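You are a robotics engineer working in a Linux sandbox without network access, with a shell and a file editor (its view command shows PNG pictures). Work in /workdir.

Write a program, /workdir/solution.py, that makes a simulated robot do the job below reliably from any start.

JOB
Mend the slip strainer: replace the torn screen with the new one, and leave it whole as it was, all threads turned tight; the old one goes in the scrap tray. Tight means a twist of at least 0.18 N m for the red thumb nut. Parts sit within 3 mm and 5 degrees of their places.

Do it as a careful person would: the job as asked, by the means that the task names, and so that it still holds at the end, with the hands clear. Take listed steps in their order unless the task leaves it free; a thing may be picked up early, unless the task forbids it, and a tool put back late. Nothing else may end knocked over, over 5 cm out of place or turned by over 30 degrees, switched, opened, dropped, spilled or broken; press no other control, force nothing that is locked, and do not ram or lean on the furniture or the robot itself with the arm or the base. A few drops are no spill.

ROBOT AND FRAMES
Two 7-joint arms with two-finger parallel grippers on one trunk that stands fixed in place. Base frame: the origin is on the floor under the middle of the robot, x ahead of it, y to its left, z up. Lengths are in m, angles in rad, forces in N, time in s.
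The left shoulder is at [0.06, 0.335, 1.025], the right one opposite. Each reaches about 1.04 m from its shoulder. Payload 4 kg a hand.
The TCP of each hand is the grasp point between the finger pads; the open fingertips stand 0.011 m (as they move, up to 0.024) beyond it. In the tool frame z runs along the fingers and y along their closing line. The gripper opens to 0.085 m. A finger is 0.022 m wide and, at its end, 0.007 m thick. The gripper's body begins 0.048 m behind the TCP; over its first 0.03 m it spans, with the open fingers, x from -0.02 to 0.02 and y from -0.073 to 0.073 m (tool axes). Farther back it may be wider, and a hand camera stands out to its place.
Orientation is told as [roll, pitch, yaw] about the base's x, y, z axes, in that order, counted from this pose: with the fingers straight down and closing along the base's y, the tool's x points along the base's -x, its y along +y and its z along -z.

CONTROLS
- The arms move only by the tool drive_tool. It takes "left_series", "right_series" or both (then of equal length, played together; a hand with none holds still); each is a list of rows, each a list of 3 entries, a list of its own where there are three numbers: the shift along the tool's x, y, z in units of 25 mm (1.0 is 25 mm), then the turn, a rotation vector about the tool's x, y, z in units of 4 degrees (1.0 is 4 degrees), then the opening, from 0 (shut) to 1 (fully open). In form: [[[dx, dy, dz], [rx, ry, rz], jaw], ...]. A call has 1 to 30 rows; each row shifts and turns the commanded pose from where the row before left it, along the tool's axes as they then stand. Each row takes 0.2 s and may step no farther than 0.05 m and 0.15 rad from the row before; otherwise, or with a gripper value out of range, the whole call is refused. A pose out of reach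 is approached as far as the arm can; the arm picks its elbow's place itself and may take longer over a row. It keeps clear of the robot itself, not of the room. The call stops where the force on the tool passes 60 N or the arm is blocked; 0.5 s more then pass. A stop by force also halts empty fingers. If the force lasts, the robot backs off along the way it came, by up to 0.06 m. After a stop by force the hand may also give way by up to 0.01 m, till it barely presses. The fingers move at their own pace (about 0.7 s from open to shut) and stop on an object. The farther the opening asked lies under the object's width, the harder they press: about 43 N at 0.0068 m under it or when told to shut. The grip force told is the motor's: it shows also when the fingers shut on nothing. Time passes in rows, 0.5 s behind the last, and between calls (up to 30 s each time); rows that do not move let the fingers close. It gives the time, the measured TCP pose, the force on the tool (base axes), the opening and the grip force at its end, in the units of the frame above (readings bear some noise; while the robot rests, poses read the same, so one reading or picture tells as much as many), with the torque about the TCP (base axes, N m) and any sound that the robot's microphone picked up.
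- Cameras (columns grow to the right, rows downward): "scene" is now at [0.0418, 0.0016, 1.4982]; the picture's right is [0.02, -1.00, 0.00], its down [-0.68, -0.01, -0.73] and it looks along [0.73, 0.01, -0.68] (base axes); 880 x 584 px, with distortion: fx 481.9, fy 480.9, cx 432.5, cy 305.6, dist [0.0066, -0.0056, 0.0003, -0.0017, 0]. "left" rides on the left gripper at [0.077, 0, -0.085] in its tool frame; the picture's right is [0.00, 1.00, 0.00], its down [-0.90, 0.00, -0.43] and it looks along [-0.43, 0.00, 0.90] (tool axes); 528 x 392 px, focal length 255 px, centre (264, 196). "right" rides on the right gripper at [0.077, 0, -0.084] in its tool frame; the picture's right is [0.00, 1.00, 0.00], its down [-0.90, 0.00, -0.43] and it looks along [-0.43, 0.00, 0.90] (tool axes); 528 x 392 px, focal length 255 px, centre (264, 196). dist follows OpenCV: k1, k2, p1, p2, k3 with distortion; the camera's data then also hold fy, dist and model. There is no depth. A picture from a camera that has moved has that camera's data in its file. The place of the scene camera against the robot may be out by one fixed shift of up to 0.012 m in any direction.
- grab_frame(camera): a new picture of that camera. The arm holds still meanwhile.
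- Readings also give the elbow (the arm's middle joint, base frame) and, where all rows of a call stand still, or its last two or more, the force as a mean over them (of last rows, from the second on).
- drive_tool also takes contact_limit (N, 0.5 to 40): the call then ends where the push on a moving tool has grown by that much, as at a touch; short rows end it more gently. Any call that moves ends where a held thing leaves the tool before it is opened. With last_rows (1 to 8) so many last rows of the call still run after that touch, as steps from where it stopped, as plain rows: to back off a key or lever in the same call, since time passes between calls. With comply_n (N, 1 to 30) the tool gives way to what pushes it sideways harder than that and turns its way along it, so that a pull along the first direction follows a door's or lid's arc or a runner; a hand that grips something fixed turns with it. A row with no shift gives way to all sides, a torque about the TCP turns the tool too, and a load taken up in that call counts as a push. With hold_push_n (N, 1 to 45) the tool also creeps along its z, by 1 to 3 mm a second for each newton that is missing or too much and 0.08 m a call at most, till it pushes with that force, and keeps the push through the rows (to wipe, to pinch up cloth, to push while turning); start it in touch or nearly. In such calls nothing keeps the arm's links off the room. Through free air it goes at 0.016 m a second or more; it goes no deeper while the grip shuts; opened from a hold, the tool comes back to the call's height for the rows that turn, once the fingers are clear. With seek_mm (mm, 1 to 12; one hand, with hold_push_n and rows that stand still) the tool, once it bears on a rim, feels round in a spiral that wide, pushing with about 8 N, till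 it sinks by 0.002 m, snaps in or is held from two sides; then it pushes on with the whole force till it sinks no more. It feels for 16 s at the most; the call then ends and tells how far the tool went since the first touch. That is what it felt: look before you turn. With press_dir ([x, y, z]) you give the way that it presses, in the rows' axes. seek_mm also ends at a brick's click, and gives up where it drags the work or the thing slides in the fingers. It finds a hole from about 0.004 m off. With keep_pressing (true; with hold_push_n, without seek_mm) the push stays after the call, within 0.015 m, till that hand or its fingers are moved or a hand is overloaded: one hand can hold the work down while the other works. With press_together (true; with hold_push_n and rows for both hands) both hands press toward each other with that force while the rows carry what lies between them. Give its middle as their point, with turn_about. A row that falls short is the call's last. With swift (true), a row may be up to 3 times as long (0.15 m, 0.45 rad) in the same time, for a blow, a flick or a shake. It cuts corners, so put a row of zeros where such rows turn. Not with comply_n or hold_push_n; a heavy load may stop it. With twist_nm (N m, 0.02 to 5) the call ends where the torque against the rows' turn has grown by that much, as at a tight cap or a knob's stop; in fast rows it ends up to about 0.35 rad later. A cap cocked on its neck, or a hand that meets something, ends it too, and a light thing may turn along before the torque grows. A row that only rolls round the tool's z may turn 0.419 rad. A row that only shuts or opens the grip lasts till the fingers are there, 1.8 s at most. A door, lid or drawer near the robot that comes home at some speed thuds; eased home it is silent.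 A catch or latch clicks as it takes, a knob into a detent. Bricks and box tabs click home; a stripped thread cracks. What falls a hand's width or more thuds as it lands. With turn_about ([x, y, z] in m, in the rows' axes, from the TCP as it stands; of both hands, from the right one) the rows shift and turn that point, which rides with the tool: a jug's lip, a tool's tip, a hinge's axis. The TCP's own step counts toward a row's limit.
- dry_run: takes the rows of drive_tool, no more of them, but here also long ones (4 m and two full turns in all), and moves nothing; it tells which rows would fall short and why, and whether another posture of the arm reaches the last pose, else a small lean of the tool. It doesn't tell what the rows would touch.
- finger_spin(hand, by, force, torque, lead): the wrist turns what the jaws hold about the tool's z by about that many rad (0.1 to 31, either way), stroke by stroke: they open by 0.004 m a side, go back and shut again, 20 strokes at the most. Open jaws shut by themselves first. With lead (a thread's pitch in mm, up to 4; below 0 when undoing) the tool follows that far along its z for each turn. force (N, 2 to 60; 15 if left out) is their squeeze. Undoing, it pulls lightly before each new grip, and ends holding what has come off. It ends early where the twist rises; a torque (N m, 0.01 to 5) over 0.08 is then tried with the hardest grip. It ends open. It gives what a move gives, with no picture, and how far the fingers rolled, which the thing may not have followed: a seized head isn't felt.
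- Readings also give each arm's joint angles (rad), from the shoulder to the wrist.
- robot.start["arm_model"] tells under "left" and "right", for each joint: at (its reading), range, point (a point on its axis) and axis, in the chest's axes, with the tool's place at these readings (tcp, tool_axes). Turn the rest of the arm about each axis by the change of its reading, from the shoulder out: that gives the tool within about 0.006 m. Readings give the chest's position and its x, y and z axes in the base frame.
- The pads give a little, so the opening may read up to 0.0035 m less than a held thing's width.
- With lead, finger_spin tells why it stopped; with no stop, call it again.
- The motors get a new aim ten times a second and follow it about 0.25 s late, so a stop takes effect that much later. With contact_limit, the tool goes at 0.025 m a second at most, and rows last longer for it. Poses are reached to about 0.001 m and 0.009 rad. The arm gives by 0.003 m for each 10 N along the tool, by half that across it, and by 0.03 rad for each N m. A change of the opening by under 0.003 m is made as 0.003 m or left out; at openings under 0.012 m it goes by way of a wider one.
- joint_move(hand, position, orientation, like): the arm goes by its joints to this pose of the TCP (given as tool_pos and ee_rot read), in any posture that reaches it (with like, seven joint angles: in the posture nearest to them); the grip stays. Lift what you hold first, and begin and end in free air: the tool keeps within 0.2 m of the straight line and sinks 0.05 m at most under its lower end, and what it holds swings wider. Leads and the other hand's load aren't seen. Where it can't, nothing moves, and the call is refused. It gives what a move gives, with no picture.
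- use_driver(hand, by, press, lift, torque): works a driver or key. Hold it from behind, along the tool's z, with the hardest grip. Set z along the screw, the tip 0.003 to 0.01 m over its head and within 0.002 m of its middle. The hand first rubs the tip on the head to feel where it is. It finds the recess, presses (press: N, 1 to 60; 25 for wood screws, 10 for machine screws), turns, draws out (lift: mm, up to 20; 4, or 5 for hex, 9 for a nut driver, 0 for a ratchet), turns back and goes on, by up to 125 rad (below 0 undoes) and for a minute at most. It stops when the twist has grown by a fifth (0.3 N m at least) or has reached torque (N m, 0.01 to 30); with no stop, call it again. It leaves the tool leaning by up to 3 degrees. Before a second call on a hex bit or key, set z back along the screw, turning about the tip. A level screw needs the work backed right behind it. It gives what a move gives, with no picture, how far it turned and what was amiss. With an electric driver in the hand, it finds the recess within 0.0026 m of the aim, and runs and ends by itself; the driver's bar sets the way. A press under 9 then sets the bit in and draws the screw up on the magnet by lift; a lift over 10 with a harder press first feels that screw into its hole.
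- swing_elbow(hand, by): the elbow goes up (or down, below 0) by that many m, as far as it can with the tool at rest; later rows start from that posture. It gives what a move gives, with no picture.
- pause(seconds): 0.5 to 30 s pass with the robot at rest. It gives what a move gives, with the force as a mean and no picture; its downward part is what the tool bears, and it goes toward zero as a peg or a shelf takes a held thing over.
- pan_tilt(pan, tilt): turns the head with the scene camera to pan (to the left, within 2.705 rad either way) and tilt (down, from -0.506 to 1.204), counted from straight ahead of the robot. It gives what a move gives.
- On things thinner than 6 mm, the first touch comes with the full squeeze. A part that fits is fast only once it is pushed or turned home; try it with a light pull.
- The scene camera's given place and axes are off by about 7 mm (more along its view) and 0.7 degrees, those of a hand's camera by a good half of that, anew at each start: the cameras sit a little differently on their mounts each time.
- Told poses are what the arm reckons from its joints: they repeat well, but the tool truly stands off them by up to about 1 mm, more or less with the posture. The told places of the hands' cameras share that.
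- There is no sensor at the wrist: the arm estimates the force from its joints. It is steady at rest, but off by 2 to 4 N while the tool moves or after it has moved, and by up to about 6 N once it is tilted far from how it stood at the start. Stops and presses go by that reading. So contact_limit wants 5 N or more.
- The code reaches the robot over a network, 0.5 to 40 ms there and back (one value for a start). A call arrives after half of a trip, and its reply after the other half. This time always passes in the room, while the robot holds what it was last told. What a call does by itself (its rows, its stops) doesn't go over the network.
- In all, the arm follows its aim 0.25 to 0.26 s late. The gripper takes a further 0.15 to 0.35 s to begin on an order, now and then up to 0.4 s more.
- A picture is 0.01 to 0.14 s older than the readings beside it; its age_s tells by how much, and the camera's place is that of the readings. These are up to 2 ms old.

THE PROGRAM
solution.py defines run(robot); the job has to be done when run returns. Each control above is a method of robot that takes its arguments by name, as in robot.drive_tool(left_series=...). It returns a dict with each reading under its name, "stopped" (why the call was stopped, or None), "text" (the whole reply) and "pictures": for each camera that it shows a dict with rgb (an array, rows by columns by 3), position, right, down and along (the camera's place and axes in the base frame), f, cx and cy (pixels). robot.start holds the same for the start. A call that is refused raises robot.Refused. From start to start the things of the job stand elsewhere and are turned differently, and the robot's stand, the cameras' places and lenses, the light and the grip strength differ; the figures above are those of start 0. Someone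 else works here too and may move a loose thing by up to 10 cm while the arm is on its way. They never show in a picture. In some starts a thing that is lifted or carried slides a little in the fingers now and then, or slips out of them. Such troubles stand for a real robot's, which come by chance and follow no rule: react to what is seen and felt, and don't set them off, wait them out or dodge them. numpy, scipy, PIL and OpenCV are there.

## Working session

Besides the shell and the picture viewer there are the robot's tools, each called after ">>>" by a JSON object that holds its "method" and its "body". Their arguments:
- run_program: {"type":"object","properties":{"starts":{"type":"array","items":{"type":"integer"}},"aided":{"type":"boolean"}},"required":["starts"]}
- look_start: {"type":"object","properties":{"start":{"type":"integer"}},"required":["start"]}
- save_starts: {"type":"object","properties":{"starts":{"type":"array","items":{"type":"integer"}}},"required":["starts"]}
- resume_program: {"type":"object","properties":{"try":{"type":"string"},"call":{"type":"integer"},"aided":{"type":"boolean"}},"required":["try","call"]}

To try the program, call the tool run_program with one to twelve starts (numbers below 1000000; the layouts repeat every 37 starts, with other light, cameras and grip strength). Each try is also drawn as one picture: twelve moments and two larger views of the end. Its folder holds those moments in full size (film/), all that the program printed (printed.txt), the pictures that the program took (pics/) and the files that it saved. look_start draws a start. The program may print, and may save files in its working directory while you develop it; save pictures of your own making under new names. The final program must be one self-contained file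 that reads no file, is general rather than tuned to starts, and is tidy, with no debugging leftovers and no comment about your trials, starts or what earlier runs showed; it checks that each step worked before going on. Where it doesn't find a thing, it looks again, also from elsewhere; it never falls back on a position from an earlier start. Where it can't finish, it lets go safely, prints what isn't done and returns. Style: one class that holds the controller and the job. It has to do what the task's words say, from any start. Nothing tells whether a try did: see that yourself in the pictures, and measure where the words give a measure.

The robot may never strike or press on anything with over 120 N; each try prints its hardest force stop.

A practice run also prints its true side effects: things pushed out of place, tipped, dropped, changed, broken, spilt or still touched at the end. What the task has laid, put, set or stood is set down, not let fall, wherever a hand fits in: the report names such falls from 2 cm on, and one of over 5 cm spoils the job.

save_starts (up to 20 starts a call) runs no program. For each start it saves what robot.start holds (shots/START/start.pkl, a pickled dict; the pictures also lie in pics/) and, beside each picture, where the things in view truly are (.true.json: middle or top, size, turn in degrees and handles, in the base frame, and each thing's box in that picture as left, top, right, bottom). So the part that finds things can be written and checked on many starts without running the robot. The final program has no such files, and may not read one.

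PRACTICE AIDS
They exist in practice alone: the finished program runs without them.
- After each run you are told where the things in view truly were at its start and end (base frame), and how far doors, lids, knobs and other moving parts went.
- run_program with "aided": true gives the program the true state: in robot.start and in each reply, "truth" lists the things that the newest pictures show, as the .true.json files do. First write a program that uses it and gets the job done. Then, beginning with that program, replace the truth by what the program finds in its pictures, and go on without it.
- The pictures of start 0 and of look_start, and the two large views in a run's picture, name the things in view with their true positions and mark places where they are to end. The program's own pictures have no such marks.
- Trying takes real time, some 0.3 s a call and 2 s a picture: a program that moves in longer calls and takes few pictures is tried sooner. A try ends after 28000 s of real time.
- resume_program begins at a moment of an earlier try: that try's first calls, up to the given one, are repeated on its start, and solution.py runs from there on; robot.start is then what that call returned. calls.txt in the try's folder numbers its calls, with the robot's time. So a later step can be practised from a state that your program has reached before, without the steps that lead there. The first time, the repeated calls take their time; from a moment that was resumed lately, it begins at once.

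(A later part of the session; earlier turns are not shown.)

```bash
cd /workdir && sed -n 420,860p w/main.py
```

```text
    side = np.searchsorted(ends, along)
    rest = ((ends[side] - along) / lengths[side])[:, None]
    points = corners[first[side]] * rest + corners[second[side]] * (1 - rest)
    return points, sides[side][:, ::-1] * [1, -1] / lengths[side, None]


def outline(view, pose, item):
    """Points along a feature's outline and their normals, which point away from the material."""
    if item.facing * (pose[:3, 2] @ (view.pose - pose)[:3, 3]) < 0:
        return (), ()
    if item.kind == 'solid':
        return silhouette(view, pose, np.vstack(item.loops))
    points, normals = [], []
    for loop, other in (item.loops, item.loops[::-1]):
        rim, outward = silhouette(view, pose, loop)
        window = project(view, apply(pose, other)).astype(np.float32)
        shows = [cv2.pointPolygonTest(window, tuple(pixel), False) > 0 for pixel in project(view, apply(pose, rim))]
        points.append(rim[shows])
        normals.append(-outward[shows])
    return np.vstack(points), np.vstack(normals)


def find_edges(view, pixels, normals, colour, span):
    """Along each normal, the offset of the likeliest edge of that colour within span pixels, and its weight."""
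    offsets = np.arange(-span - 3, span + 3.1, 0.5)
    line = pixels[:, None] + offsets[:, None] * normals[:, None]
    sideways = normals[:, None, ::-1] * [1, -1]
    profile = sum(sample(view.image, line + k * sideways) for k in (-1, 0, 1)) / 3

    def at(values, shift):
        return values[:, 6 + shift:len(offsets) - 6 + shift]

    slope = np.linalg.norm(profile[:, 2:] - profile[:, :-2], axis=2)
    before, here, after = (at(slope, k) for k in (-2, -1, 0))
    contrast = np.linalg.norm(at(profile, 3) - at(profile, -3), axis=2) / (np.linalg.norm(at(profile, 0), axis=2) + 60)
    weight = (here >= before) * (here > after) * ramp(contrast, 0.04, 0.14) * ramp(here, 3, 8)
    weight = weight * at(sample(view.clear, line), 0)
    if colour:
        evidence = sample(view.maps[colour], line)
        weight = weight * ramp(at(evidence, -3) + at(evidence, -5) - at(evidence, 3) - at(evidence, 5), 0.2, 1.2)
    sharpest = here / (cv2.dilate(here, np.ones((1, 11), np.uint8)) + 1e-6)
    row = np.arange(len(pixels))
    best = np.argmax(weight * sharpest * np.exp(-0.7 * (offsets[6:-6] / span) ** 2), axis=1)
    before, here, after = before[row, best], here[row, best], after[row, best]
    fraction = np.clip((after - before) / np.maximum(2 * (2 * here - before - after), 1e-6), -0.5, 0.5)
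    return offsets[6 + best] + 0.5 * fraction, weight[row, best]


def guess(part, pose, sigma, axes=np.eye(3)):
    """A pose to be refined; sigma bounds its three shifts and three turns in the given axes."""
    return Record(part=part, pose=pose, sigma=np.array(sigma, float), axes=axes)


def match_edges(views, guesses, poses, span):
    """Pairs the outline points that each view shows with edges in its picture."""
    matches = []
    for v, view in enumerate(views):
        for g, (item, pose) in enumerate(zip(guesses, poses)):
            for line in item.part.features:
                points, normals = outline(view, pose, line)
                if len(points) and (line.colour or span <= 4):
                    pixels = project(view, apply(pose, points))
                    shows = sample(view.clear, pixels) > 0.9
                    if shows.any():
                        points, normals, pixels = points[shows], normals[shows], pixels[shows]
                        offset, weight = find_edges(view, pixels, normals, line.colour, span)
                        matches.append(Record(view=v, guess=g, points=points, normals=normals, weight=weight,
                                              edge=pixels + offset[:, None] * normals))
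    return matches


def fit(views, guesses, spans=(8, 5, 3, 2, 2), mount_sigma=(0,) * 6):
    """Moves the guesses, and with mount_sigma the camera on its mount, until the outlines lie on the pictures'
    edges. Rates each guess and returns the camera's correction."""
    sigma = np.concatenate([item.sigma for item in guesses] + [mount_sigma])
    free = np.flatnonzero(sigma)
    starts, cameras = [item.pose for item in guesses], [view.pose for view in views]
    x = np.zeros(len(sigma))

    def placed(values):
        moves = values.reshape(-1, 6)
        correction = nudged(np.eye(4), moves[-1])
        return ([nudged(start, move, item.axes) for start, move, item in zip(starts, moves, guesses)],
                [camera @ correction for camera in cameras])

    def misses(values):
        poses, eyes = placed(values)
        return np.concatenate([((project(views[m.view], apply(poses[m.guess], m.points), eyes[m.view]) - m.edge)
                                * m.normals).sum(axis=1) for m in matches])

    for span in spans:
        matches = match_edges(views, guesses, placed(x)[0], span)
        if not matches:
            break
        weights = np.concatenate([m.weight for m in matches])
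        base, miss = x.copy(), misses(x)
        jacobian = np.stack([(misses(x + 1e-5 * np.eye(len(x))[k]) - miss) / 1e-5 * sigma[k] for k in free], axis=1)
        for scale in np.geomspace(span, max(span / 6, 0.4), 8):
            left = miss + jacobian @ ((x - base)[free] / sigma[free])
            trust = 0.3 * weights / (1 + (left / scale) ** 2) ** 2 / max(scale, 1)
            normal = jacobian.T @ (jacobian * trust[:, None]) + np.eye(len(free))
            x[free] -= sigma[free] * np.linalg.solve(normal, jacobian.T @ (trust * left) + x[free] / sigma[free])
        for view, eye in zip(views, placed(x)[1]):
            view.pose = eye
    for item, pose in zip(guesses, placed(x)[0]):
        item.pose = twin_nearest(pose, item.pose, item.part.symmetry)
        rate(views, item)
    return nudged(np.eye(4), x[-6:])


def rate(views, item):
    """Sets how well the pictures bear a guess out. Hidden stretches of outline count neither for nor against it."""
    found = denied = total = 0.0
    for view in views:
        for line in item.part.features:
            points, normals = outline(view, item.pose, line)
            if not len(points):
                continue
            pixels = project(view, apply(item.pose, points))
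            hit, any_edge = (weight * (np.abs(offset) < 1.3) for offset, weight in
                             (find_edges(view, pixels, normals, colour, 2) for colour in (line.colour, None)))
            found, total = found + hit.sum(), total + len(points)
            if line.colour not in (None, 'darker'):
                against = np.maximum(sample(view.maps['table'], pixels - 2.5 * normals),
                                     0.5 * (1 - any_edge) * sample(view.maps[line.colour], pixels + 2.5 * normals))
                denied += ((1 - hit) * against * sample(view.clear, pixels)).sum()
    item.seen, item.agreement = found / max(total, 1), found / (found + denied + 1)
    item.merit = item.seen * item.agreement ** 2
    item.good = found > 14 and item.seen > item.part.least[0] and item.agreement > item.part.least[1]


def scan(view, part, poses, shifts, step, count=4):
    """The few best of all these poses, each moved by each shift, by the colours on either side of their outlines."""
    peaks = []
    for pose in poses:
        score = np.zeros(len(shifts))
        lines = [line for line in part.features if line.colour not in (None, 'darker')]
        outlines = [outline(view, pose, line) for line in lines]
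        thin = max(sum(len(points) for points, _ in outlines) // 70, 1)
        for line, (points, normals) in zip(lines, outlines):
            if len(points):
                points, across = apply(pose, points[::thin]), step * normals[::thin] @ view.pose[:3, :2].T
                for block_start in range(0, len(shifts), 5000):
                    batch = slice(block_start, block_start + 5000)
                    inner, outer = (project(view, shifts[batch, None] + points + k * across) for k in (-1, 1))
                    contrast = sample(view.maps[line.colour], inner) - sample(view.maps[line.colour], outer)
                    score[batch] += (contrast * sample(view.clear, inner) * sample(view.clear, outer)).sum(axis=1)
        score *= thin / max(sum(len(points) for points, _ in outlines), 1)
        for _ in range(count):
            best = np.argmax(score)
            peaks.append((score[best], shifted(pose, shifts[best])))
            score[np.linalg.norm(shifts - shifts[best], axis=1) < 0.02] = -1
    chosen = []
    for score, pose in sorted(peaks, key=lambda peak: -peak[0]):
        if score > 0.08 and len(chosen) < count and all(distance(pose, other) > 0.015 or turn(pose, other) > 0.2
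                                                        for other in chosen):
            chosen.append(pose)
    return chosen


def tumble(views, part, middle, extent):
    """The likeliest poses of a part that lies any way up within the extent around the middle, best first.
    Random poses climb toward the part's colours in all views at once."""
    random, corners = np.random.default_rng(0), body_points(part)[::3]
    turns = Rotation.random(20000, random_state=random)
    places = middle + random.uniform(-extent, extent, (len(turns), 3)) * [1, 1, 0.6]
    for scale in np.geomspace(1, 0.1, 12):
        axes = turns.as_matrix()
        places[:, 2] = np.maximum(places[:, 2], TABLE - (axes[:, 2] @ corners.T).min(axis=1))
        score = np.zeros(len(places))
        for colour, points, weight in part.marks:
            placed = places[:, None] + points @ axes.transpose(0, 2, 1)
            for view in views:
                blur = 0.008 * scale * view.focal[0] / np.linalg.norm(view.pose[:3, 3] - middle)
                layer = cv2.GaussianBlur(view.maps[colour] * view.clear, (0, 0), blur)
                score += weight * sample(layer, project(view, placed)).mean(axis=1)
        order = np.argsort(-score)
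        niches = np.round(np.c_[places / 0.025, axes[:, :, 2] / 0.6][order])
        best = order[np.sort(np.unique(niches, axis=0, return_index=True)[1])[:1000]]
        crowd = np.tril(np.linalg.norm(places[best, None] - places[best], axis=2) < 0.03).sum(axis=1)
        poses = [np.vstack([np.c_[axes[k], places[k]], [0, 0, 0, 1]]) for k in best[crowd <= 6][:14]]
        parents = np.repeat(best[crowd <= 25][:200], 30)
        noise = scale * random.normal(size=(len(parents), 6)) * (np.arange(len(parents)) % 30 / 29)[:, None]
        places = places[parents] + 0.015 * noise[:, :3]
        turns = turns[parents] * Rotation.from_rotvec(0.6 * noise[:, 3:])
    return poses


def best_fit(views, guesses, spans):
    """The best borne out of these rival guesses, or None. The first one wins a close contest."""
    for item in guesses:
        fit(views, [item], spans)
    best = max(guesses, key=lambda item: item.merit * (1.15 if item is guesses[0] else 1), default=None)
    return best if best and best.good else None


def likeliest(fits):
    return max(filter(None, fits), key=lambda item: item.merit, default=None)


def cell_of(points):
    index = np.round((points[..., :2] - CELLS[0, 0]) / CELL).astype(int)
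    return tuple(np.moveaxis(np.clip(index, 0, np.array(CELLS.shape[:2]) - 1), -1, 0))


def footprint(corners):
    mask = np.zeros(CELLS.shape[:2], np.uint8)
    cv2.fillConvexPoly(mask, cv2.convexHull(np.stack(cell_of(corners)[::-1], axis=1).astype(np.int32)), 1)
    return mask


def widened(layer, radius):
    size = 2 * round(radius / CELL) + 1
    return cv2.dilate(layer, cv2.getStructuringElement(cv2.MORPH_ELLIPSE, (size, size)))


class StrainerRepair:
    """The controller and the job. InterruptedError ends one step, RuntimeError the whole job."""

    def __init__(self, robot):
        self.robot = robot
        self.state = dict(robot.start)
        self.opening = {hand: FULL_OPENING for hand in SIDES}
        self.mounts = {camera: np.eye(4) for camera in MOUNT_SIGMA}
        self.hand = None
        self.load, self.hold = None, None
        self.tried = []
        self.ceiling = np.full(CELLS.shape[:2], TALLEST_STRANGER, np.float32)
        self.stand, self.tray, self.bridge = make_stand(), make_tray(), make_bridge()
        self.torn, self.new = make_screen('torn screen', 'yellow'), make_screen('new screen', 'green')
        self.nuts = [make_nut('first thumb nut'), make_nut('second thumb nut')]
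        self.parts = [self.stand, self.tray, self.bridge, self.torn, self.new] + self.nuts
        self.torn.seat = self.new.seat = frame(SCREEN_SEAT * UP)
        self.bridge.seat = frame(BRIDGE_SEAT * UP)
        for nut, x in zip(self.nuts, (-STUD_SPAN, STUD_SPAN)):
            nut.seat = frame([x, 0, NUT_SEAT])
        self.mounted = [self.torn, self.bridge] + self.nuts

    # The job

    def run(self):
        try:
            self.survey()
            for _ in range(2):
                self.work()
                self.inspect()
                if not self.undone():
                    print('The strainer is mended and the torn screen lies in the scrap tray.')
                    break
            else:
                raise RuntimeError('the parts do not stay in their places')
        except (RuntimeError, InterruptedError, self.robot.Refused) as trouble:
            print(f'Stopped: {trouble}. Not done: {"; ".join(self.undone() or ["the final check"])}.')
        self.withdraw()

    def undone(self):
        """The parts of the job that are still open, in words."""
        scrapped = self.torn not in self.mounted and self.has_arrived(self.torn, 'tray')
        fitted = self.new in self.mounted
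        checks = [('torn screen into the scrap tray', scrapped), ('new screen into the strainer', fitted),
                  ('brush bridge back on', fitted and self.bridge in self.mounted)]
        return [task for task, done in checks + [(f'{nut.name} tight', nut.tight) for nut in self.nuts] if not done]

    def work(self):
        """Takes step after step until none is left. After a mishap the part is first looked for anew."""
        lost = None
        for _ in range(MOST_STEPS):
            try:
                if lost:
                    self.find(lost)
                step, lost = self.next_step(), None
                if step is None:
                    return
                self.advance(*step)
            except InterruptedError as trouble:
                print(f'Trying again: {trouble}.')
                lost = lost or (None if self.load else step[0])
        raise RuntimeError('too many steps have failed')

    def next_step(self):
        """The part that is due as things stand, and whether it goes to its 'seat', the 'tray' or the 'table'.
        The strainer is opened, topmost part first, while the torn screen or a fallen nut is in it."""
        if self.load:
            return self.load, 'table'
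        fallen_in = any(np.linalg.norm((nut.pose - self.stand.pose)[:2, 3]) < 0.05 for nut in self.nuts)
        covers = [part for part in self.nuts + [self.bridge] if not self.has_arrived(part, 'table')]
        if covers and (fallen_in or self.torn in self.mounted):
            return max(covers, key=lambda part: part.pose[2, 3]), 'table'
        if not self.has_arrived(self.torn, 'tray'):
            return self.torn, 'tray'
        for part in [self.new, self.bridge] + self.nuts[::-1]:
            if part not in self.mounted or (part in self.nuts and not part.tight):
                return part, 'seat'
        return None

    def advance(self, part, destination):
        """Takes one step with a part toward its destination. A nut that binds on its way down comes off again."""
        if part in self.nuts and part in self.mounted:
            if destination == 'seat' and self.run_down(part):
                part.tight = self.tighten(part)
                return
            self.unscrew(part)
            destination = 'table'
        elif part is not self.load:
            destination = self.pick(part, destination)
        if self.place(part, destination) == 'seat' and self.has_arrived(part, 'seat'):
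            self.mounted.append(part)

    def survey(self):
        """Finds the parts, calibrates the three cameras on the strainer and maps the table."""
        for hand in SIDES:
            self.use(hand)
            self.unwind_shoulder()
        self.park()
        strainer = assembly(self.stand, self.mounted)
        for pan, tilt in ((0.08, 0.82), (-0.3, 0.82), (0.45, 0.82), (0.08, 0.6)):
            self.call('pan_tilt', pan=pan, tilt=tilt)
            overview = self.look('scene')
            if found := self.search([overview], strainer, frame([0.68, 0.05, TABLE]), (0.24, 0.45)):
                break
        else:
            raise RuntimeError('the strainer is nowhere to be seen')
        self.move_stand(found.pose)
        views = [view for hand in SIDES for view in self.calibrate(hand, strainer)]
        self.align(overview)
        for view in views + [overview]:
            self.chart(view)
        for part in (self.tray, self.new):
            if found := self.search([overview], part, frame([0.7, 0, TABLE + part.foot]), (0.26, 0.55)):
                part.pose = found.pose
            else:
                self.find(part)
        for part in self.parts:
            self.ceiling[widened(footprint(apply(part.pose, np.vstack(part.solids))), 0.015) > 0] = 0

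    def inspect(self):
        """Looks the tray and the finished strainer over."""
        for part in [self.torn, self.tray] + self.mounted:
            if not self.look_at(part):
                self.find(part)
        for part in self.mounted:
            if distance(part.pose, self.stand.pose @ part.seat) > 0.004:
                raise RuntimeError(f'the {part.name} is not in its place')

    def withdraw(self):
        """Sets down whatever is still held, on a bare spot or else where it is, and takes the hand away."""
        def let_go():
            self.move(at_height(self.tool(), TABLE), pace=0.005, contact_limit=6)
            self.release(self.load)

        for action in (lambda: self.load and self.place(self.load, 'table'), lambda: self.load and let_go(), self.park):
            try:
                action()
            except (RuntimeError, InterruptedError, self.robot.Refused) as trouble:
                print(f'While withdrawing: {trouble}.')

    # Threads

    def unscrew(self, nut):
        """Spins the nut up its stud until it comes off in the fingers."""
        nut.tight = False
        for _ in range(6):
            self.straddle(nut)
            if 'come off' in self.spin(-1, 30, LOOSENING_TORQUE)[0]:
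                self.grip(0.0)
                self.take_over(nut, FINGERS_DOWN @ frame(-0.019 * UP))
                return
        raise InterruptedError(f'the {nut.name} does not come off')

    def run_down(self, nut):
        """Spins the nut down lightly until it binds. Returns whether it then lies on the bridge."""
        bound = False
        for _ in range(7):
            self.straddle(nut)
            if bound:
                return nut.pose[2, 3] < TABLE + NUT_SEAT + 0.002
            bound = 'twist' in self.spin(1, 25, RUNNING_TORQUE)[0]
        return False

    def tighten(self, nut):
        """Turns the nut on until a fresh grip meets the tightening torque at once. Returns whether it did."""
        for turns in range(5):
            stop, rolled = self.spin(1, 25, TIGHTENING_TORQUE)
            self.straddle(nut)
            if turns and 'torque asked' in stop and rolled < 1.0:
                return nut.pose[2, 3] < TABLE + NUT_SEAT + 0.002
        return False

    def spinning_pose(self, nut):
        """The hand upright over the nut's stud, its fingertips just short of the nut's underside."""
        seat = apply(self.stand.pose, nut.seat[:3, 3])
        place = np.array([*(seat[:2] + nut.pose[:2, 3]) / 2, np.clip(nut.pose[2, 3], seat[2], seat[2] + 0.01) + 0.018])
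        return hand_pose(place, middle_yaw(self.hand, place))

    def straddle(self, nut):
        """Centres the open fingers of the nearer hand on a nut that is on its stud, with the wrist unwound."""
        for _ in range(5):
            self.use(self.nearer_hand(nut.pose[:3, 3], 0.01))
            goal = self.spinning_pose(nut)
            around = distance(goal, self.tool()) < 0.008
            if around:
                self.opening[self.hand] = nut.opening
                self.move(goal, unwind=True)
            else:
                self.travel(shifted(goal, nut.hover * UP), nut.opening)
            self.sight_on_stud(nut)
            if distance(goal, self.spinning_pose(nut)) < (0.006 if around else 0.02):
                goal = self.spinning_pose(nut)
                self.move(at_height(goal, self.tool()[2, 3]), exact=True)
                self.lower(goal)
                if around:
                    return
        raise InterruptedError(f'the {nut.name} does not stay where it was seen')

    def sight_on_stud(self, nut):
        """Measures where the stand is and how high the nut stands on its stud."""
        view = self.look()
        self.track_stand([view])
        seat = self.stand.pose @ nut.seat
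        found = best_fit([view], [guess(nut, seat @ frame(z * UP, yaw), [0.0007, 0.0007, 0.004, 0, 0, 0.3])
                                  for z in (0.001, 0.006) for yaw in steps(np.pi / 12, np.pi / 12)], (6, 4, 3, 2))
        if not found:
            raise InterruptedError(f'the {nut.name} is not on its stud')
        nut.pose = found.pose

    def spin(self, sense, force, torque):
        """One run of strokes on a nut; returns why it stopped and how far the fingers rolled."""
        reply = self.call('finger_spin', hand=self.hand, by=31 * sense, force=force, torque=torque,
                          lead=THREAD_PITCH_MM * sense)
        self.opening[self.hand] = self.width()
        rolled = reply['text'].partition('fingers rolled:')[2].split()
        return reply['stopped'] or '', abs(float(rolled[0])) if rolled else 0.0

    # Picking and placing

    def has_arrived(self, part, destination):
        if destination == 'table':
            return abs(part.pose[2, 3] - TABLE - part.foot) < 0.003 and lean(part.pose) < 0.1
        if destination == 'tray':
            return np.abs(apply(np.linalg.inv(self.tray.pose), part.pose[:3, 3])).max() < 0.035
        seat = self.seat(part)
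```

```bash
cd /workdir && sed -n 860,1180p w/main.py
```

```text
        seat = self.seat(part)
        askew = abs(wrap(2 * (heading(part.pose) - heading(seat)))) / 2 if part is self.bridge else 0
        slack = 0.1 if part in self.nuts else 0.04
        return distance(part.pose, seat) < 0.003 and lean(part.pose) < slack and askew < 0.04

    def pick(self, part, destination):
        """Grasps a part so that it can go on to its destination, else to the table. Returns which of the two."""
        for _ in range(5):
            plan = self.plan(part, destination) or self.plan(part, 'table') or self.plan_righting(part)
            if not plan:
                raise InterruptedError(f'no hand can take the {part.name} where it lies')
            self.use(plan.hand)
            if self.close_in(part, plan.grasp):
                self.grip(0.0)
                self.take_over(part, np.linalg.inv(self.tool()) @ part.pose)
                return plan.destination
        raise InterruptedError(f'the {part.name} does not stay where it was seen')

    def grips(self, part):
        return part.width[0] < self.width() < part.width[1]

    def take_over(self, part, hold):
        """Makes the part the hand's load, provided that the fingers have shut on it."""
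        if not self.grips(part):
            self.release(part)
            raise InterruptedError(f'the fingers missed the {part.name}')
        if part in self.mounted:
            self.mounted.remove(part)
        self.load, self.hold, self.tried = part, hold, []

    def release(self, part):
        self.load = None
        self.grip(part.opening)
        self.move(backed(self.tool(), part.hover), pace=0.01)

    def close_in(self, part, grasp):
        """Comes down to the grasp in stages, looking at each. False if the part turns out to lie elsewhere."""
        planned = part.pose
        self.tried.append(planned @ grasp)
        self.travel(backed(planned @ grasp, part.hover + 0.06), part.opening)
        for height in (part.hover, 0.0, None):
            before = part.pose
            if not self.track(part, self.look()):
                raise InterruptedError(f'the {part.name} is not where it was')
            if distance(part.pose, planned) > 0.02 or turn(part.pose, planned) > 0.45:
                return False
            if height is None:
                return distance(part.pose, before) < 0.004
            self.lower(backed(part.pose @ grasp, part.hover))
            if not height:
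                self.lower(part.pose @ grasp)

    def place(self, part, destination):
        """Carries the held part to its destination, or to the table if it can't go there as it is held,
        sets it down by touch and looks where it has ended up. Returns where it went."""
        self.move(shifted(self.tool(), min(part.entry + 0.005, part.lift) * UP), pace=0.006)
        self.watch_load()
        for attempt in range(6):
            goal = self.choose_goal(part, destination) if attempt < 3 else None
            if goal is None:
                destination, goal = 'table', self.choose_goal(part, 'table')
            if goal is None:
                self.hand_over(part)
            elif self.set_down(part, destination, goal):
                break
        else:
            raise RuntimeError(f'the {part.name} cannot be set down')
        self.release(part)
        view = self.look()
        if destination == 'seat':
            self.track_stand([view])
        if not self.track(part, view):
            raise InterruptedError(f'the {part.name} is not where it was set down')
        return destination

    def hand_over(self, part):
        """Rights a part that is held the wrong way up: the other hand takes it by its top, above the table."""
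        giver, side = self.hand, SIDES[self.hand]
        taker = next(hand for hand in SIDES if hand != giver)
        self.travel(hand_pose(MEETING, middle_yaw(giver, MEETING)))
        self.watch_load()
        first = np.linalg.inv(self.hold)
        grasp = second_grasp(part, first)[1]
        slant = np.arccos(np.clip(first[:3, 2] @ grasp[:3, 2], -1, 1)) / 2
        if slant < 0.65:
            raise RuntimeError(f'the {part.name} can neither be set down nor handed over')
        inward = [[0, k * np.sin(slant), -np.cos(slant)] for k in (-side, side)]
        shown = frame(MEETING)
        shown[:3, :3] = Rotation.align_vectors(inward + [UP], [first[:3, 2], grasp[:3, 2], first[:3, 0]],
                                               [1, 1, 0.05])[0].as_matrix()
        self.swing(shown @ first)
        self.watch_load()
        self.hand, self.load, keeper = taker, None, giver
        try:
            self.grip(part.opening)
            self.swing(backed(part.pose @ grasp, 0.12, part.pose[:3, 2]))
            for gap in (part.hover, 0.0):
                self.lower(backed(part.pose @ grasp, gap, part.pose[:3, 2]))
            self.grip(0.0)
            if self.grips(part):
                self.hand, self.hold, keeper = giver, np.linalg.inv(self.tool()) @ part.pose, taker
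        finally:
            try:
                self.grip(part.opening)
                self.move(self.tool() @ frame(-0.1 * UP), pace=0.01)
                self.swing(waiting_pose(self.hand))
            finally:
                self.hand, self.load = keeper, part
            self.swing(hand_pose(MEETING, middle_yaw(keeper, MEETING)))
        self.watch_load()

    def set_down(self, part, destination, goal):
        """Lowers the held part onto the goal. False, with the part lifted again, if it doesn't get there."""
        base = {'seat': self.stand, 'tray': self.tray, 'table': Record(pose=np.eye(4))}[destination]
        relative = np.linalg.inv(base.pose) @ goal
        entry = part.entry if destination == 'seat' else 0.012

        def aim(height):
            return shifted(base.pose @ relative, height * UP) @ np.linalg.inv(self.hold)

        self.travel(aim(max(entry, 0.025)))
        views = []
        for _ in range(4):
            before = aim(entry)
            views.append(self.watch_load())
            if destination == 'seat':
                self.track_stand(views)
            elif destination == 'tray':
                self.track(self.tray, views[-1])
            if distance(before, aim(entry)) > 0.02 or turn(before, aim(entry)) > 0.15:
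                return False
            if distance(self.tool(), aim(entry)) < (0.001 if destination == 'seat' else 0.004):
                break
            self.move(at_height(aim(entry), max(self.tool()[2, 3], aim(entry)[2, 3])), pace=0.01)
            self.lower(aim(entry), strict=False)
        self.move(aim(entry), exact=True)
        self.move(aim(-0.008), pace=0.0015, contact_limit=6)
        self.watch_load()
        for felt_for in (False, True):
            if (self.tool() @ self.hold)[2, 3] < goal[2, 3] + (0.0028 if destination == 'seat' else 0.01):
                return True
            if destination == 'seat' and not felt_for:
                self.drive([self.row()] * 3, hold_push_n=8, seek_mm=3, press_dir=(-self.tool()[2, :3]).tolist())
                self.watch_load()
        self.move(shifted(self.tool(), entry * UP), pace=0.006)
        self.watch_load()
        return False

    # Planning

    def seat(self, part):
        """Where the part is let go on the stand; a nut then still has its thread to run down."""
        return shifted(self.stand.pose @ part.seat, NUT_LEAD_IN * UP * (part in self.nuts))

    def goals(self, part, destination):
        """The poses in which the part may be set down, each with a cost."""
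        if destination == 'table':
            return self.free_spots(part)
        if part is self.bridge:
            return [(0.0, self.seat(part)), (6.0, self.seat(part) @ frame(yaw=np.pi))]
        middle = self.seat(part) if destination == 'seat' else shifted(self.tray.pose, (TRAY_FLOOR + part.foot) * UP)
        return [(0.0, middle @ frame(yaw=angle)) for angle in np.arange(24) * np.pi / 12]

    def free_spots(self, part):
        """Bare places on the table with room around them, a short clear way from the part and from its seat,
        well inside the table's edge and out of the later steps' way."""
        taken = [(other, other.pose) for other in self.parts if other is not part]
        if part in self.nuts and self.torn in self.mounted and (later := self.plan(self.bridge, 'table')):
            taken.append((self.bridge, later.goal))
        free = self.bare_table().astype(np.uint8)
        inside = cv2.distanceTransform(footprint(CELLS[free > 0]), cv2.DIST_L2, 5) * CELL
        for other, pose in taken:
            free[widened(footprint(apply(pose, np.vstack(other.solids))), 0.005) > 0] = 0
        room = cv2.distanceTransform(free, cv2.DIST_L2, 5) * CELL
        places = CELLS[::2, ::2][room[::2, ::2] > 0.015]
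        home, size = self.seat(part)[:3, 3], np.abs(body_points(part)[:, :2]).max()
        hands = [self.nearer_hand(home)] if part in self.nuts else SIDES
        reach = np.min([np.linalg.norm(places - shoulder(hand)[:2], axis=1) for hand in hands], axis=0)
        base = 30 * np.maximum(reach - 0.66, 0) + 300 * np.maximum(0.13 + size / 4 - inside[cell_of(places)], 0) ** 2
        pitfalls = widened(self.strangers(), 0.02 + size / 2) | footprint(apply(self.stand.pose, circle(0.06, 0)))
        for end in (home[:2], part.pose[:2, 3]):
            way = end + np.linspace(0, 1, 12)[:, None, None] * (places - end)
            base += 8 * np.linalg.norm(places - end, axis=1) + 4 * pitfalls[cell_of(way)].mean(axis=0)
        if part is not self.new and self.new not in self.mounted:
            base += 30 * np.maximum(0.15 - np.linalg.norm(places - self.new.pose[:2, 3], axis=1), 0)
        spots = []
        for yaw in np.arange(24) * np.pi / 12:
            edge = apply(frame(yaw=yaw), body_points(part))[:, :2]
            gap = room[cell_of(places[:, None] + edge)].min(axis=1)
            cost = base + 80 * np.maximum(0.05 - gap, 0) + 1500 * np.maximum(0.018 - gap, 0)
            for _ in range(min(20, len(places))):
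                best = np.argmin(cost)
                spots.append((cost[best], frame([*places[best], TABLE + part.foot], yaw)))
                cost[np.linalg.norm(places - places[best], axis=1) < 0.04] = np.inf
        return sorted(spots, key=lambda spot: spot[0])

    def ways_to_take(self, part):
        """The cost, hand and grasp of each way to take the part as it lies, cheapest first.
        Those that were tried in vain cost more."""
        terrain, points = self.terrain(part), gripper_points(part.opening)
        ways = []
        for cost, grasp in grasps(part, part.pose[2, :3]):
            tool = part.pose @ grasp
            cost += sum(4 for earlier in self.tried if distance(tool, earlier) < 0.01 and turn(tool, earlier) < 0.2)
            ways += [(cost + self.strain(hand, tool, part.lift, terrain, points) + 0.5 * (hand != self.hand), hand, grasp)
                     for hand in SIDES]
        return sorted((way for way in ways if way[0] < HOPELESS), key=lambda way: way[0])

    def plan(self, part, destination):
        """The cheapest hand, grasp and goal for taking the part from where it lies to the destination, or None."""
        goals, terrain, points = self.goals(part, destination), self.terrain(part), gripper_points(part.opening)
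        best, least = None, HOPELESS
        for cost, hand, grasp in self.ways_to_take(part):
            for extra, goal in goals if lean(grasp @ FINGERS_DOWN) < STEEPEST_HAND else ():
                if cost + extra < least:
                    total = cost + extra + self.strain(hand, goal @ grasp, part.lift, terrain, points)
                    if total < least:
                        best, least = Record(hand=hand, grasp=grasp, goal=goal, destination=destination), total
        return best

    def plan_righting(self, part):
        """The cheapest hand and grasp for a fallen part, or None. One that is far from upright needs both hands."""
        ways = [(cost + (second_grasp(part, grasp)[0] if lean(grasp @ FINGERS_DOWN) > EASY_TILT + SELF_RIGHTING else 3),
                 Record(hand=hand, grasp=grasp, destination='table')) for cost, hand, grasp in self.ways_to_take(part)[:12]]
        return min(ways, key=lambda way: way[0], default=(0, None))[1]

    def nearer_hand(self, place, loyalty=0.0):
        """The hand whose shoulder is nearer to the place; the working hand keeps the job if within loyalty."""
        return min(SIDES, key=lambda hand: np.linalg.norm(place - shoulder(hand)) - loyalty * (hand == self.hand))

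    def choose_goal(self, part, destination):
        """The best pose in which to set the part down as it is held now, or None.
        On the table it may lean as far as it still falls upright."""
        terrain, points, grasp = self.terrain(part), gripper_points(part.opening), np.linalg.inv(self.hold)
        goals, excess = self.goals(part, destination), lean(grasp @ FINGERS_DOWN) - EASY_TILT
        if destination == 'table' and 0 < excess < SELF_RIGHTING + 0.05:
            axis = np.cross(UP, grasp[:3, 2])
            leaning = nudged(np.eye(4), np.r_[0, 0, 0, axis * excess / np.linalg.norm(axis)])
            goals = [(extra, shifted(goal @ leaning, -clearance(part, goal @ leaning) * UP)) for extra, goal in goals]
        cost, goal = min(((extra + self.strain(self.hand, goal @ grasp, part.lift, terrain, points)
                           + 1.2 * turn(goal, part.pose), goal) for extra, goal in goals),
                         key=lambda choice: choice[0], default=(HOPELESS, None))
        return goal if cost < HOPELESS else None

    @staticmethod
    def strain(hand, tool, lift, terrain, points):
        """What speaks against a hand pose: reach, wrist travel, lean and nearness to other things."""
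        lifted = shifted(tool, lift * UP)
        stretch = max(np.linalg.norm(wrist_offset(hand, pose)) for pose in (tool, lifted))
        wind = abs(wrap(heading(tool @ FINGERS_DOWN) - middle_yaw(hand, tool[:3, 3])))
        tilt = lean(tool @ FINGERS_DOWN)
        if (wind > 2.5 or tilt > STEEPEST_HAND or too_far(hand, tool) or too_far(hand, lifted) or too_near(hand, lifted)
                or wrist_bend(hand, tool) < LEAST_BEND):
            return HOPELESS
        placed = apply(tool, points)
        if placed[:, 2].min() < TABLE - 0.003:
            return HOPELESS
        close, near = (np.clip(layer[cell_of(placed)] - placed[:, 2], 0, 0.03) for layer in terrain)
        return (100 * max(stretch - EASY_REACH, 0) + 0.3 * wind ** 2 + 3 * tilt ** 2 + 2 * tilt
                + min(1000 * close.max(), 8) + 18 * close.sum() / (close.sum() + 0.7) + 60 * near.max())

    # The map of the table

    def chart(self, view):
        """Enters what a view shows of bare table, and how high things can be where it shows none."""
        table = cv2.medianBlur(view.maps['table'], 5) * view.clear
        table = cv2.erode(table, np.ones((3, 3), np.uint8))
        for height in np.arange(0, TALLEST_STRANGER, 0.01):
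            free = sample(table, project(view, np.dstack([CELLS, np.full(CELLS.shape[:2], TABLE + height)]))) > 0.5
            self.ceiling[free] = np.minimum(self.ceiling[free], height)

    def bare_table(self):
        """The one connected area that was seen to be table."""
        bare = (self.ceiling == 0).astype(np.uint8)
        for operation in (cv2.MORPH_CLOSE, cv2.MORPH_OPEN):
            bare = cv2.morphologyEx(bare, operation, np.ones((3, 3), np.uint8))
        patches = cv2.connectedComponents(bare, connectivity=4)[1]
        return patches == 1 + np.argmax(np.bincount(patches.ravel(), minlength=2)[1:])

    def strangers(self):
        """Where things stand on the table that are no part of the job."""
        bare = self.bare_table()
        strange = cv2.erode(footprint(CELLS[bare]), np.ones((5, 5), np.uint8)) & (self.ceiling > 0) & ~bare
        return cv2.morphologyEx(strange, cv2.MORPH_OPEN, np.ones((2, 2), np.uint8))

    def terrain(self, without):
        """The height of everything but one part over each cell, with a narrow and with a wide margin."""
        if not self.bare_table().any():
            return [np.full(self.ceiling.shape, TABLE + 0.16)] * 2
        heights = TABLE + self.strangers() * np.maximum(self.ceiling, LOWEST_STRANGER)
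        for part in self.parts:
            if part is not without and part.pose is not None:
                for corners in (apply(part.pose, solid) for solid in part.solids):
                    heights = np.maximum(heights, footprint(corners) * np.float32(corners[:, 2].max()))
        return widened(heights, 0.005), widened(heights, 0.02)

    # Seeing

    def look(self, camera=None):
        camera = camera or self.hand
        picture = self.call('grab_frame', camera=camera)['pictures'][camera]
        fingers = [apply(self.tool(), solid) for solid in finger_solids(self.width())] if camera in SIDES else ()
        return masked(make_view(picture, self.mounts[camera]), fingers)

    def calibrate(self, hand, strainer):
        """Views the strainer from several sides and solves for its pose and the hand camera's mount together."""
        self.use(hand)
        views = []
        for wind, height, pitch in ((1.5, 0.22, 0.0), (-0.3, 0.25, 0.35), (-1.2, 0.21, 0.0), (-2.4, 0.22, -0.25)):
            place = self.stand.pose[:3, 3] + height * UP
            self.move(within_reach(hand, hand_pose(place, middle_yaw(hand, place) + SIDES[hand] * wind, pitch), 0.715),
                      unwind=True)
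            views.append(self.look())
        sightings = [found for view in views if (found := self.search([view], strainer, self.stand.pose, (0.14, 0.14)))]
        if not sightings:
            raise RuntimeError(f'the {hand} hand does not see the strainer')
        whole = guess(strainer, max(sightings, key=lambda found: found.merit).pose, [0.02, 0.02, 0, 0, 0, 0.1])
        self.mounts[hand] = fit(views, [whole], (16, 12, 8, 6, 4), MOUNT_SIGMA[hand])
        pieces = [guess(part, whole.pose @ (np.eye(4) if part is self.stand else part.seat), [0.002, 0.002, 0, 0, 0, 0.02])
                  for part in (self.stand, self.torn, self.bridge)]
        self.mounts[hand] = self.mounts[hand] @ fit(views, pieces, (5, 4, 3, 2, 2), MOUNT_SIGMA[hand])
```

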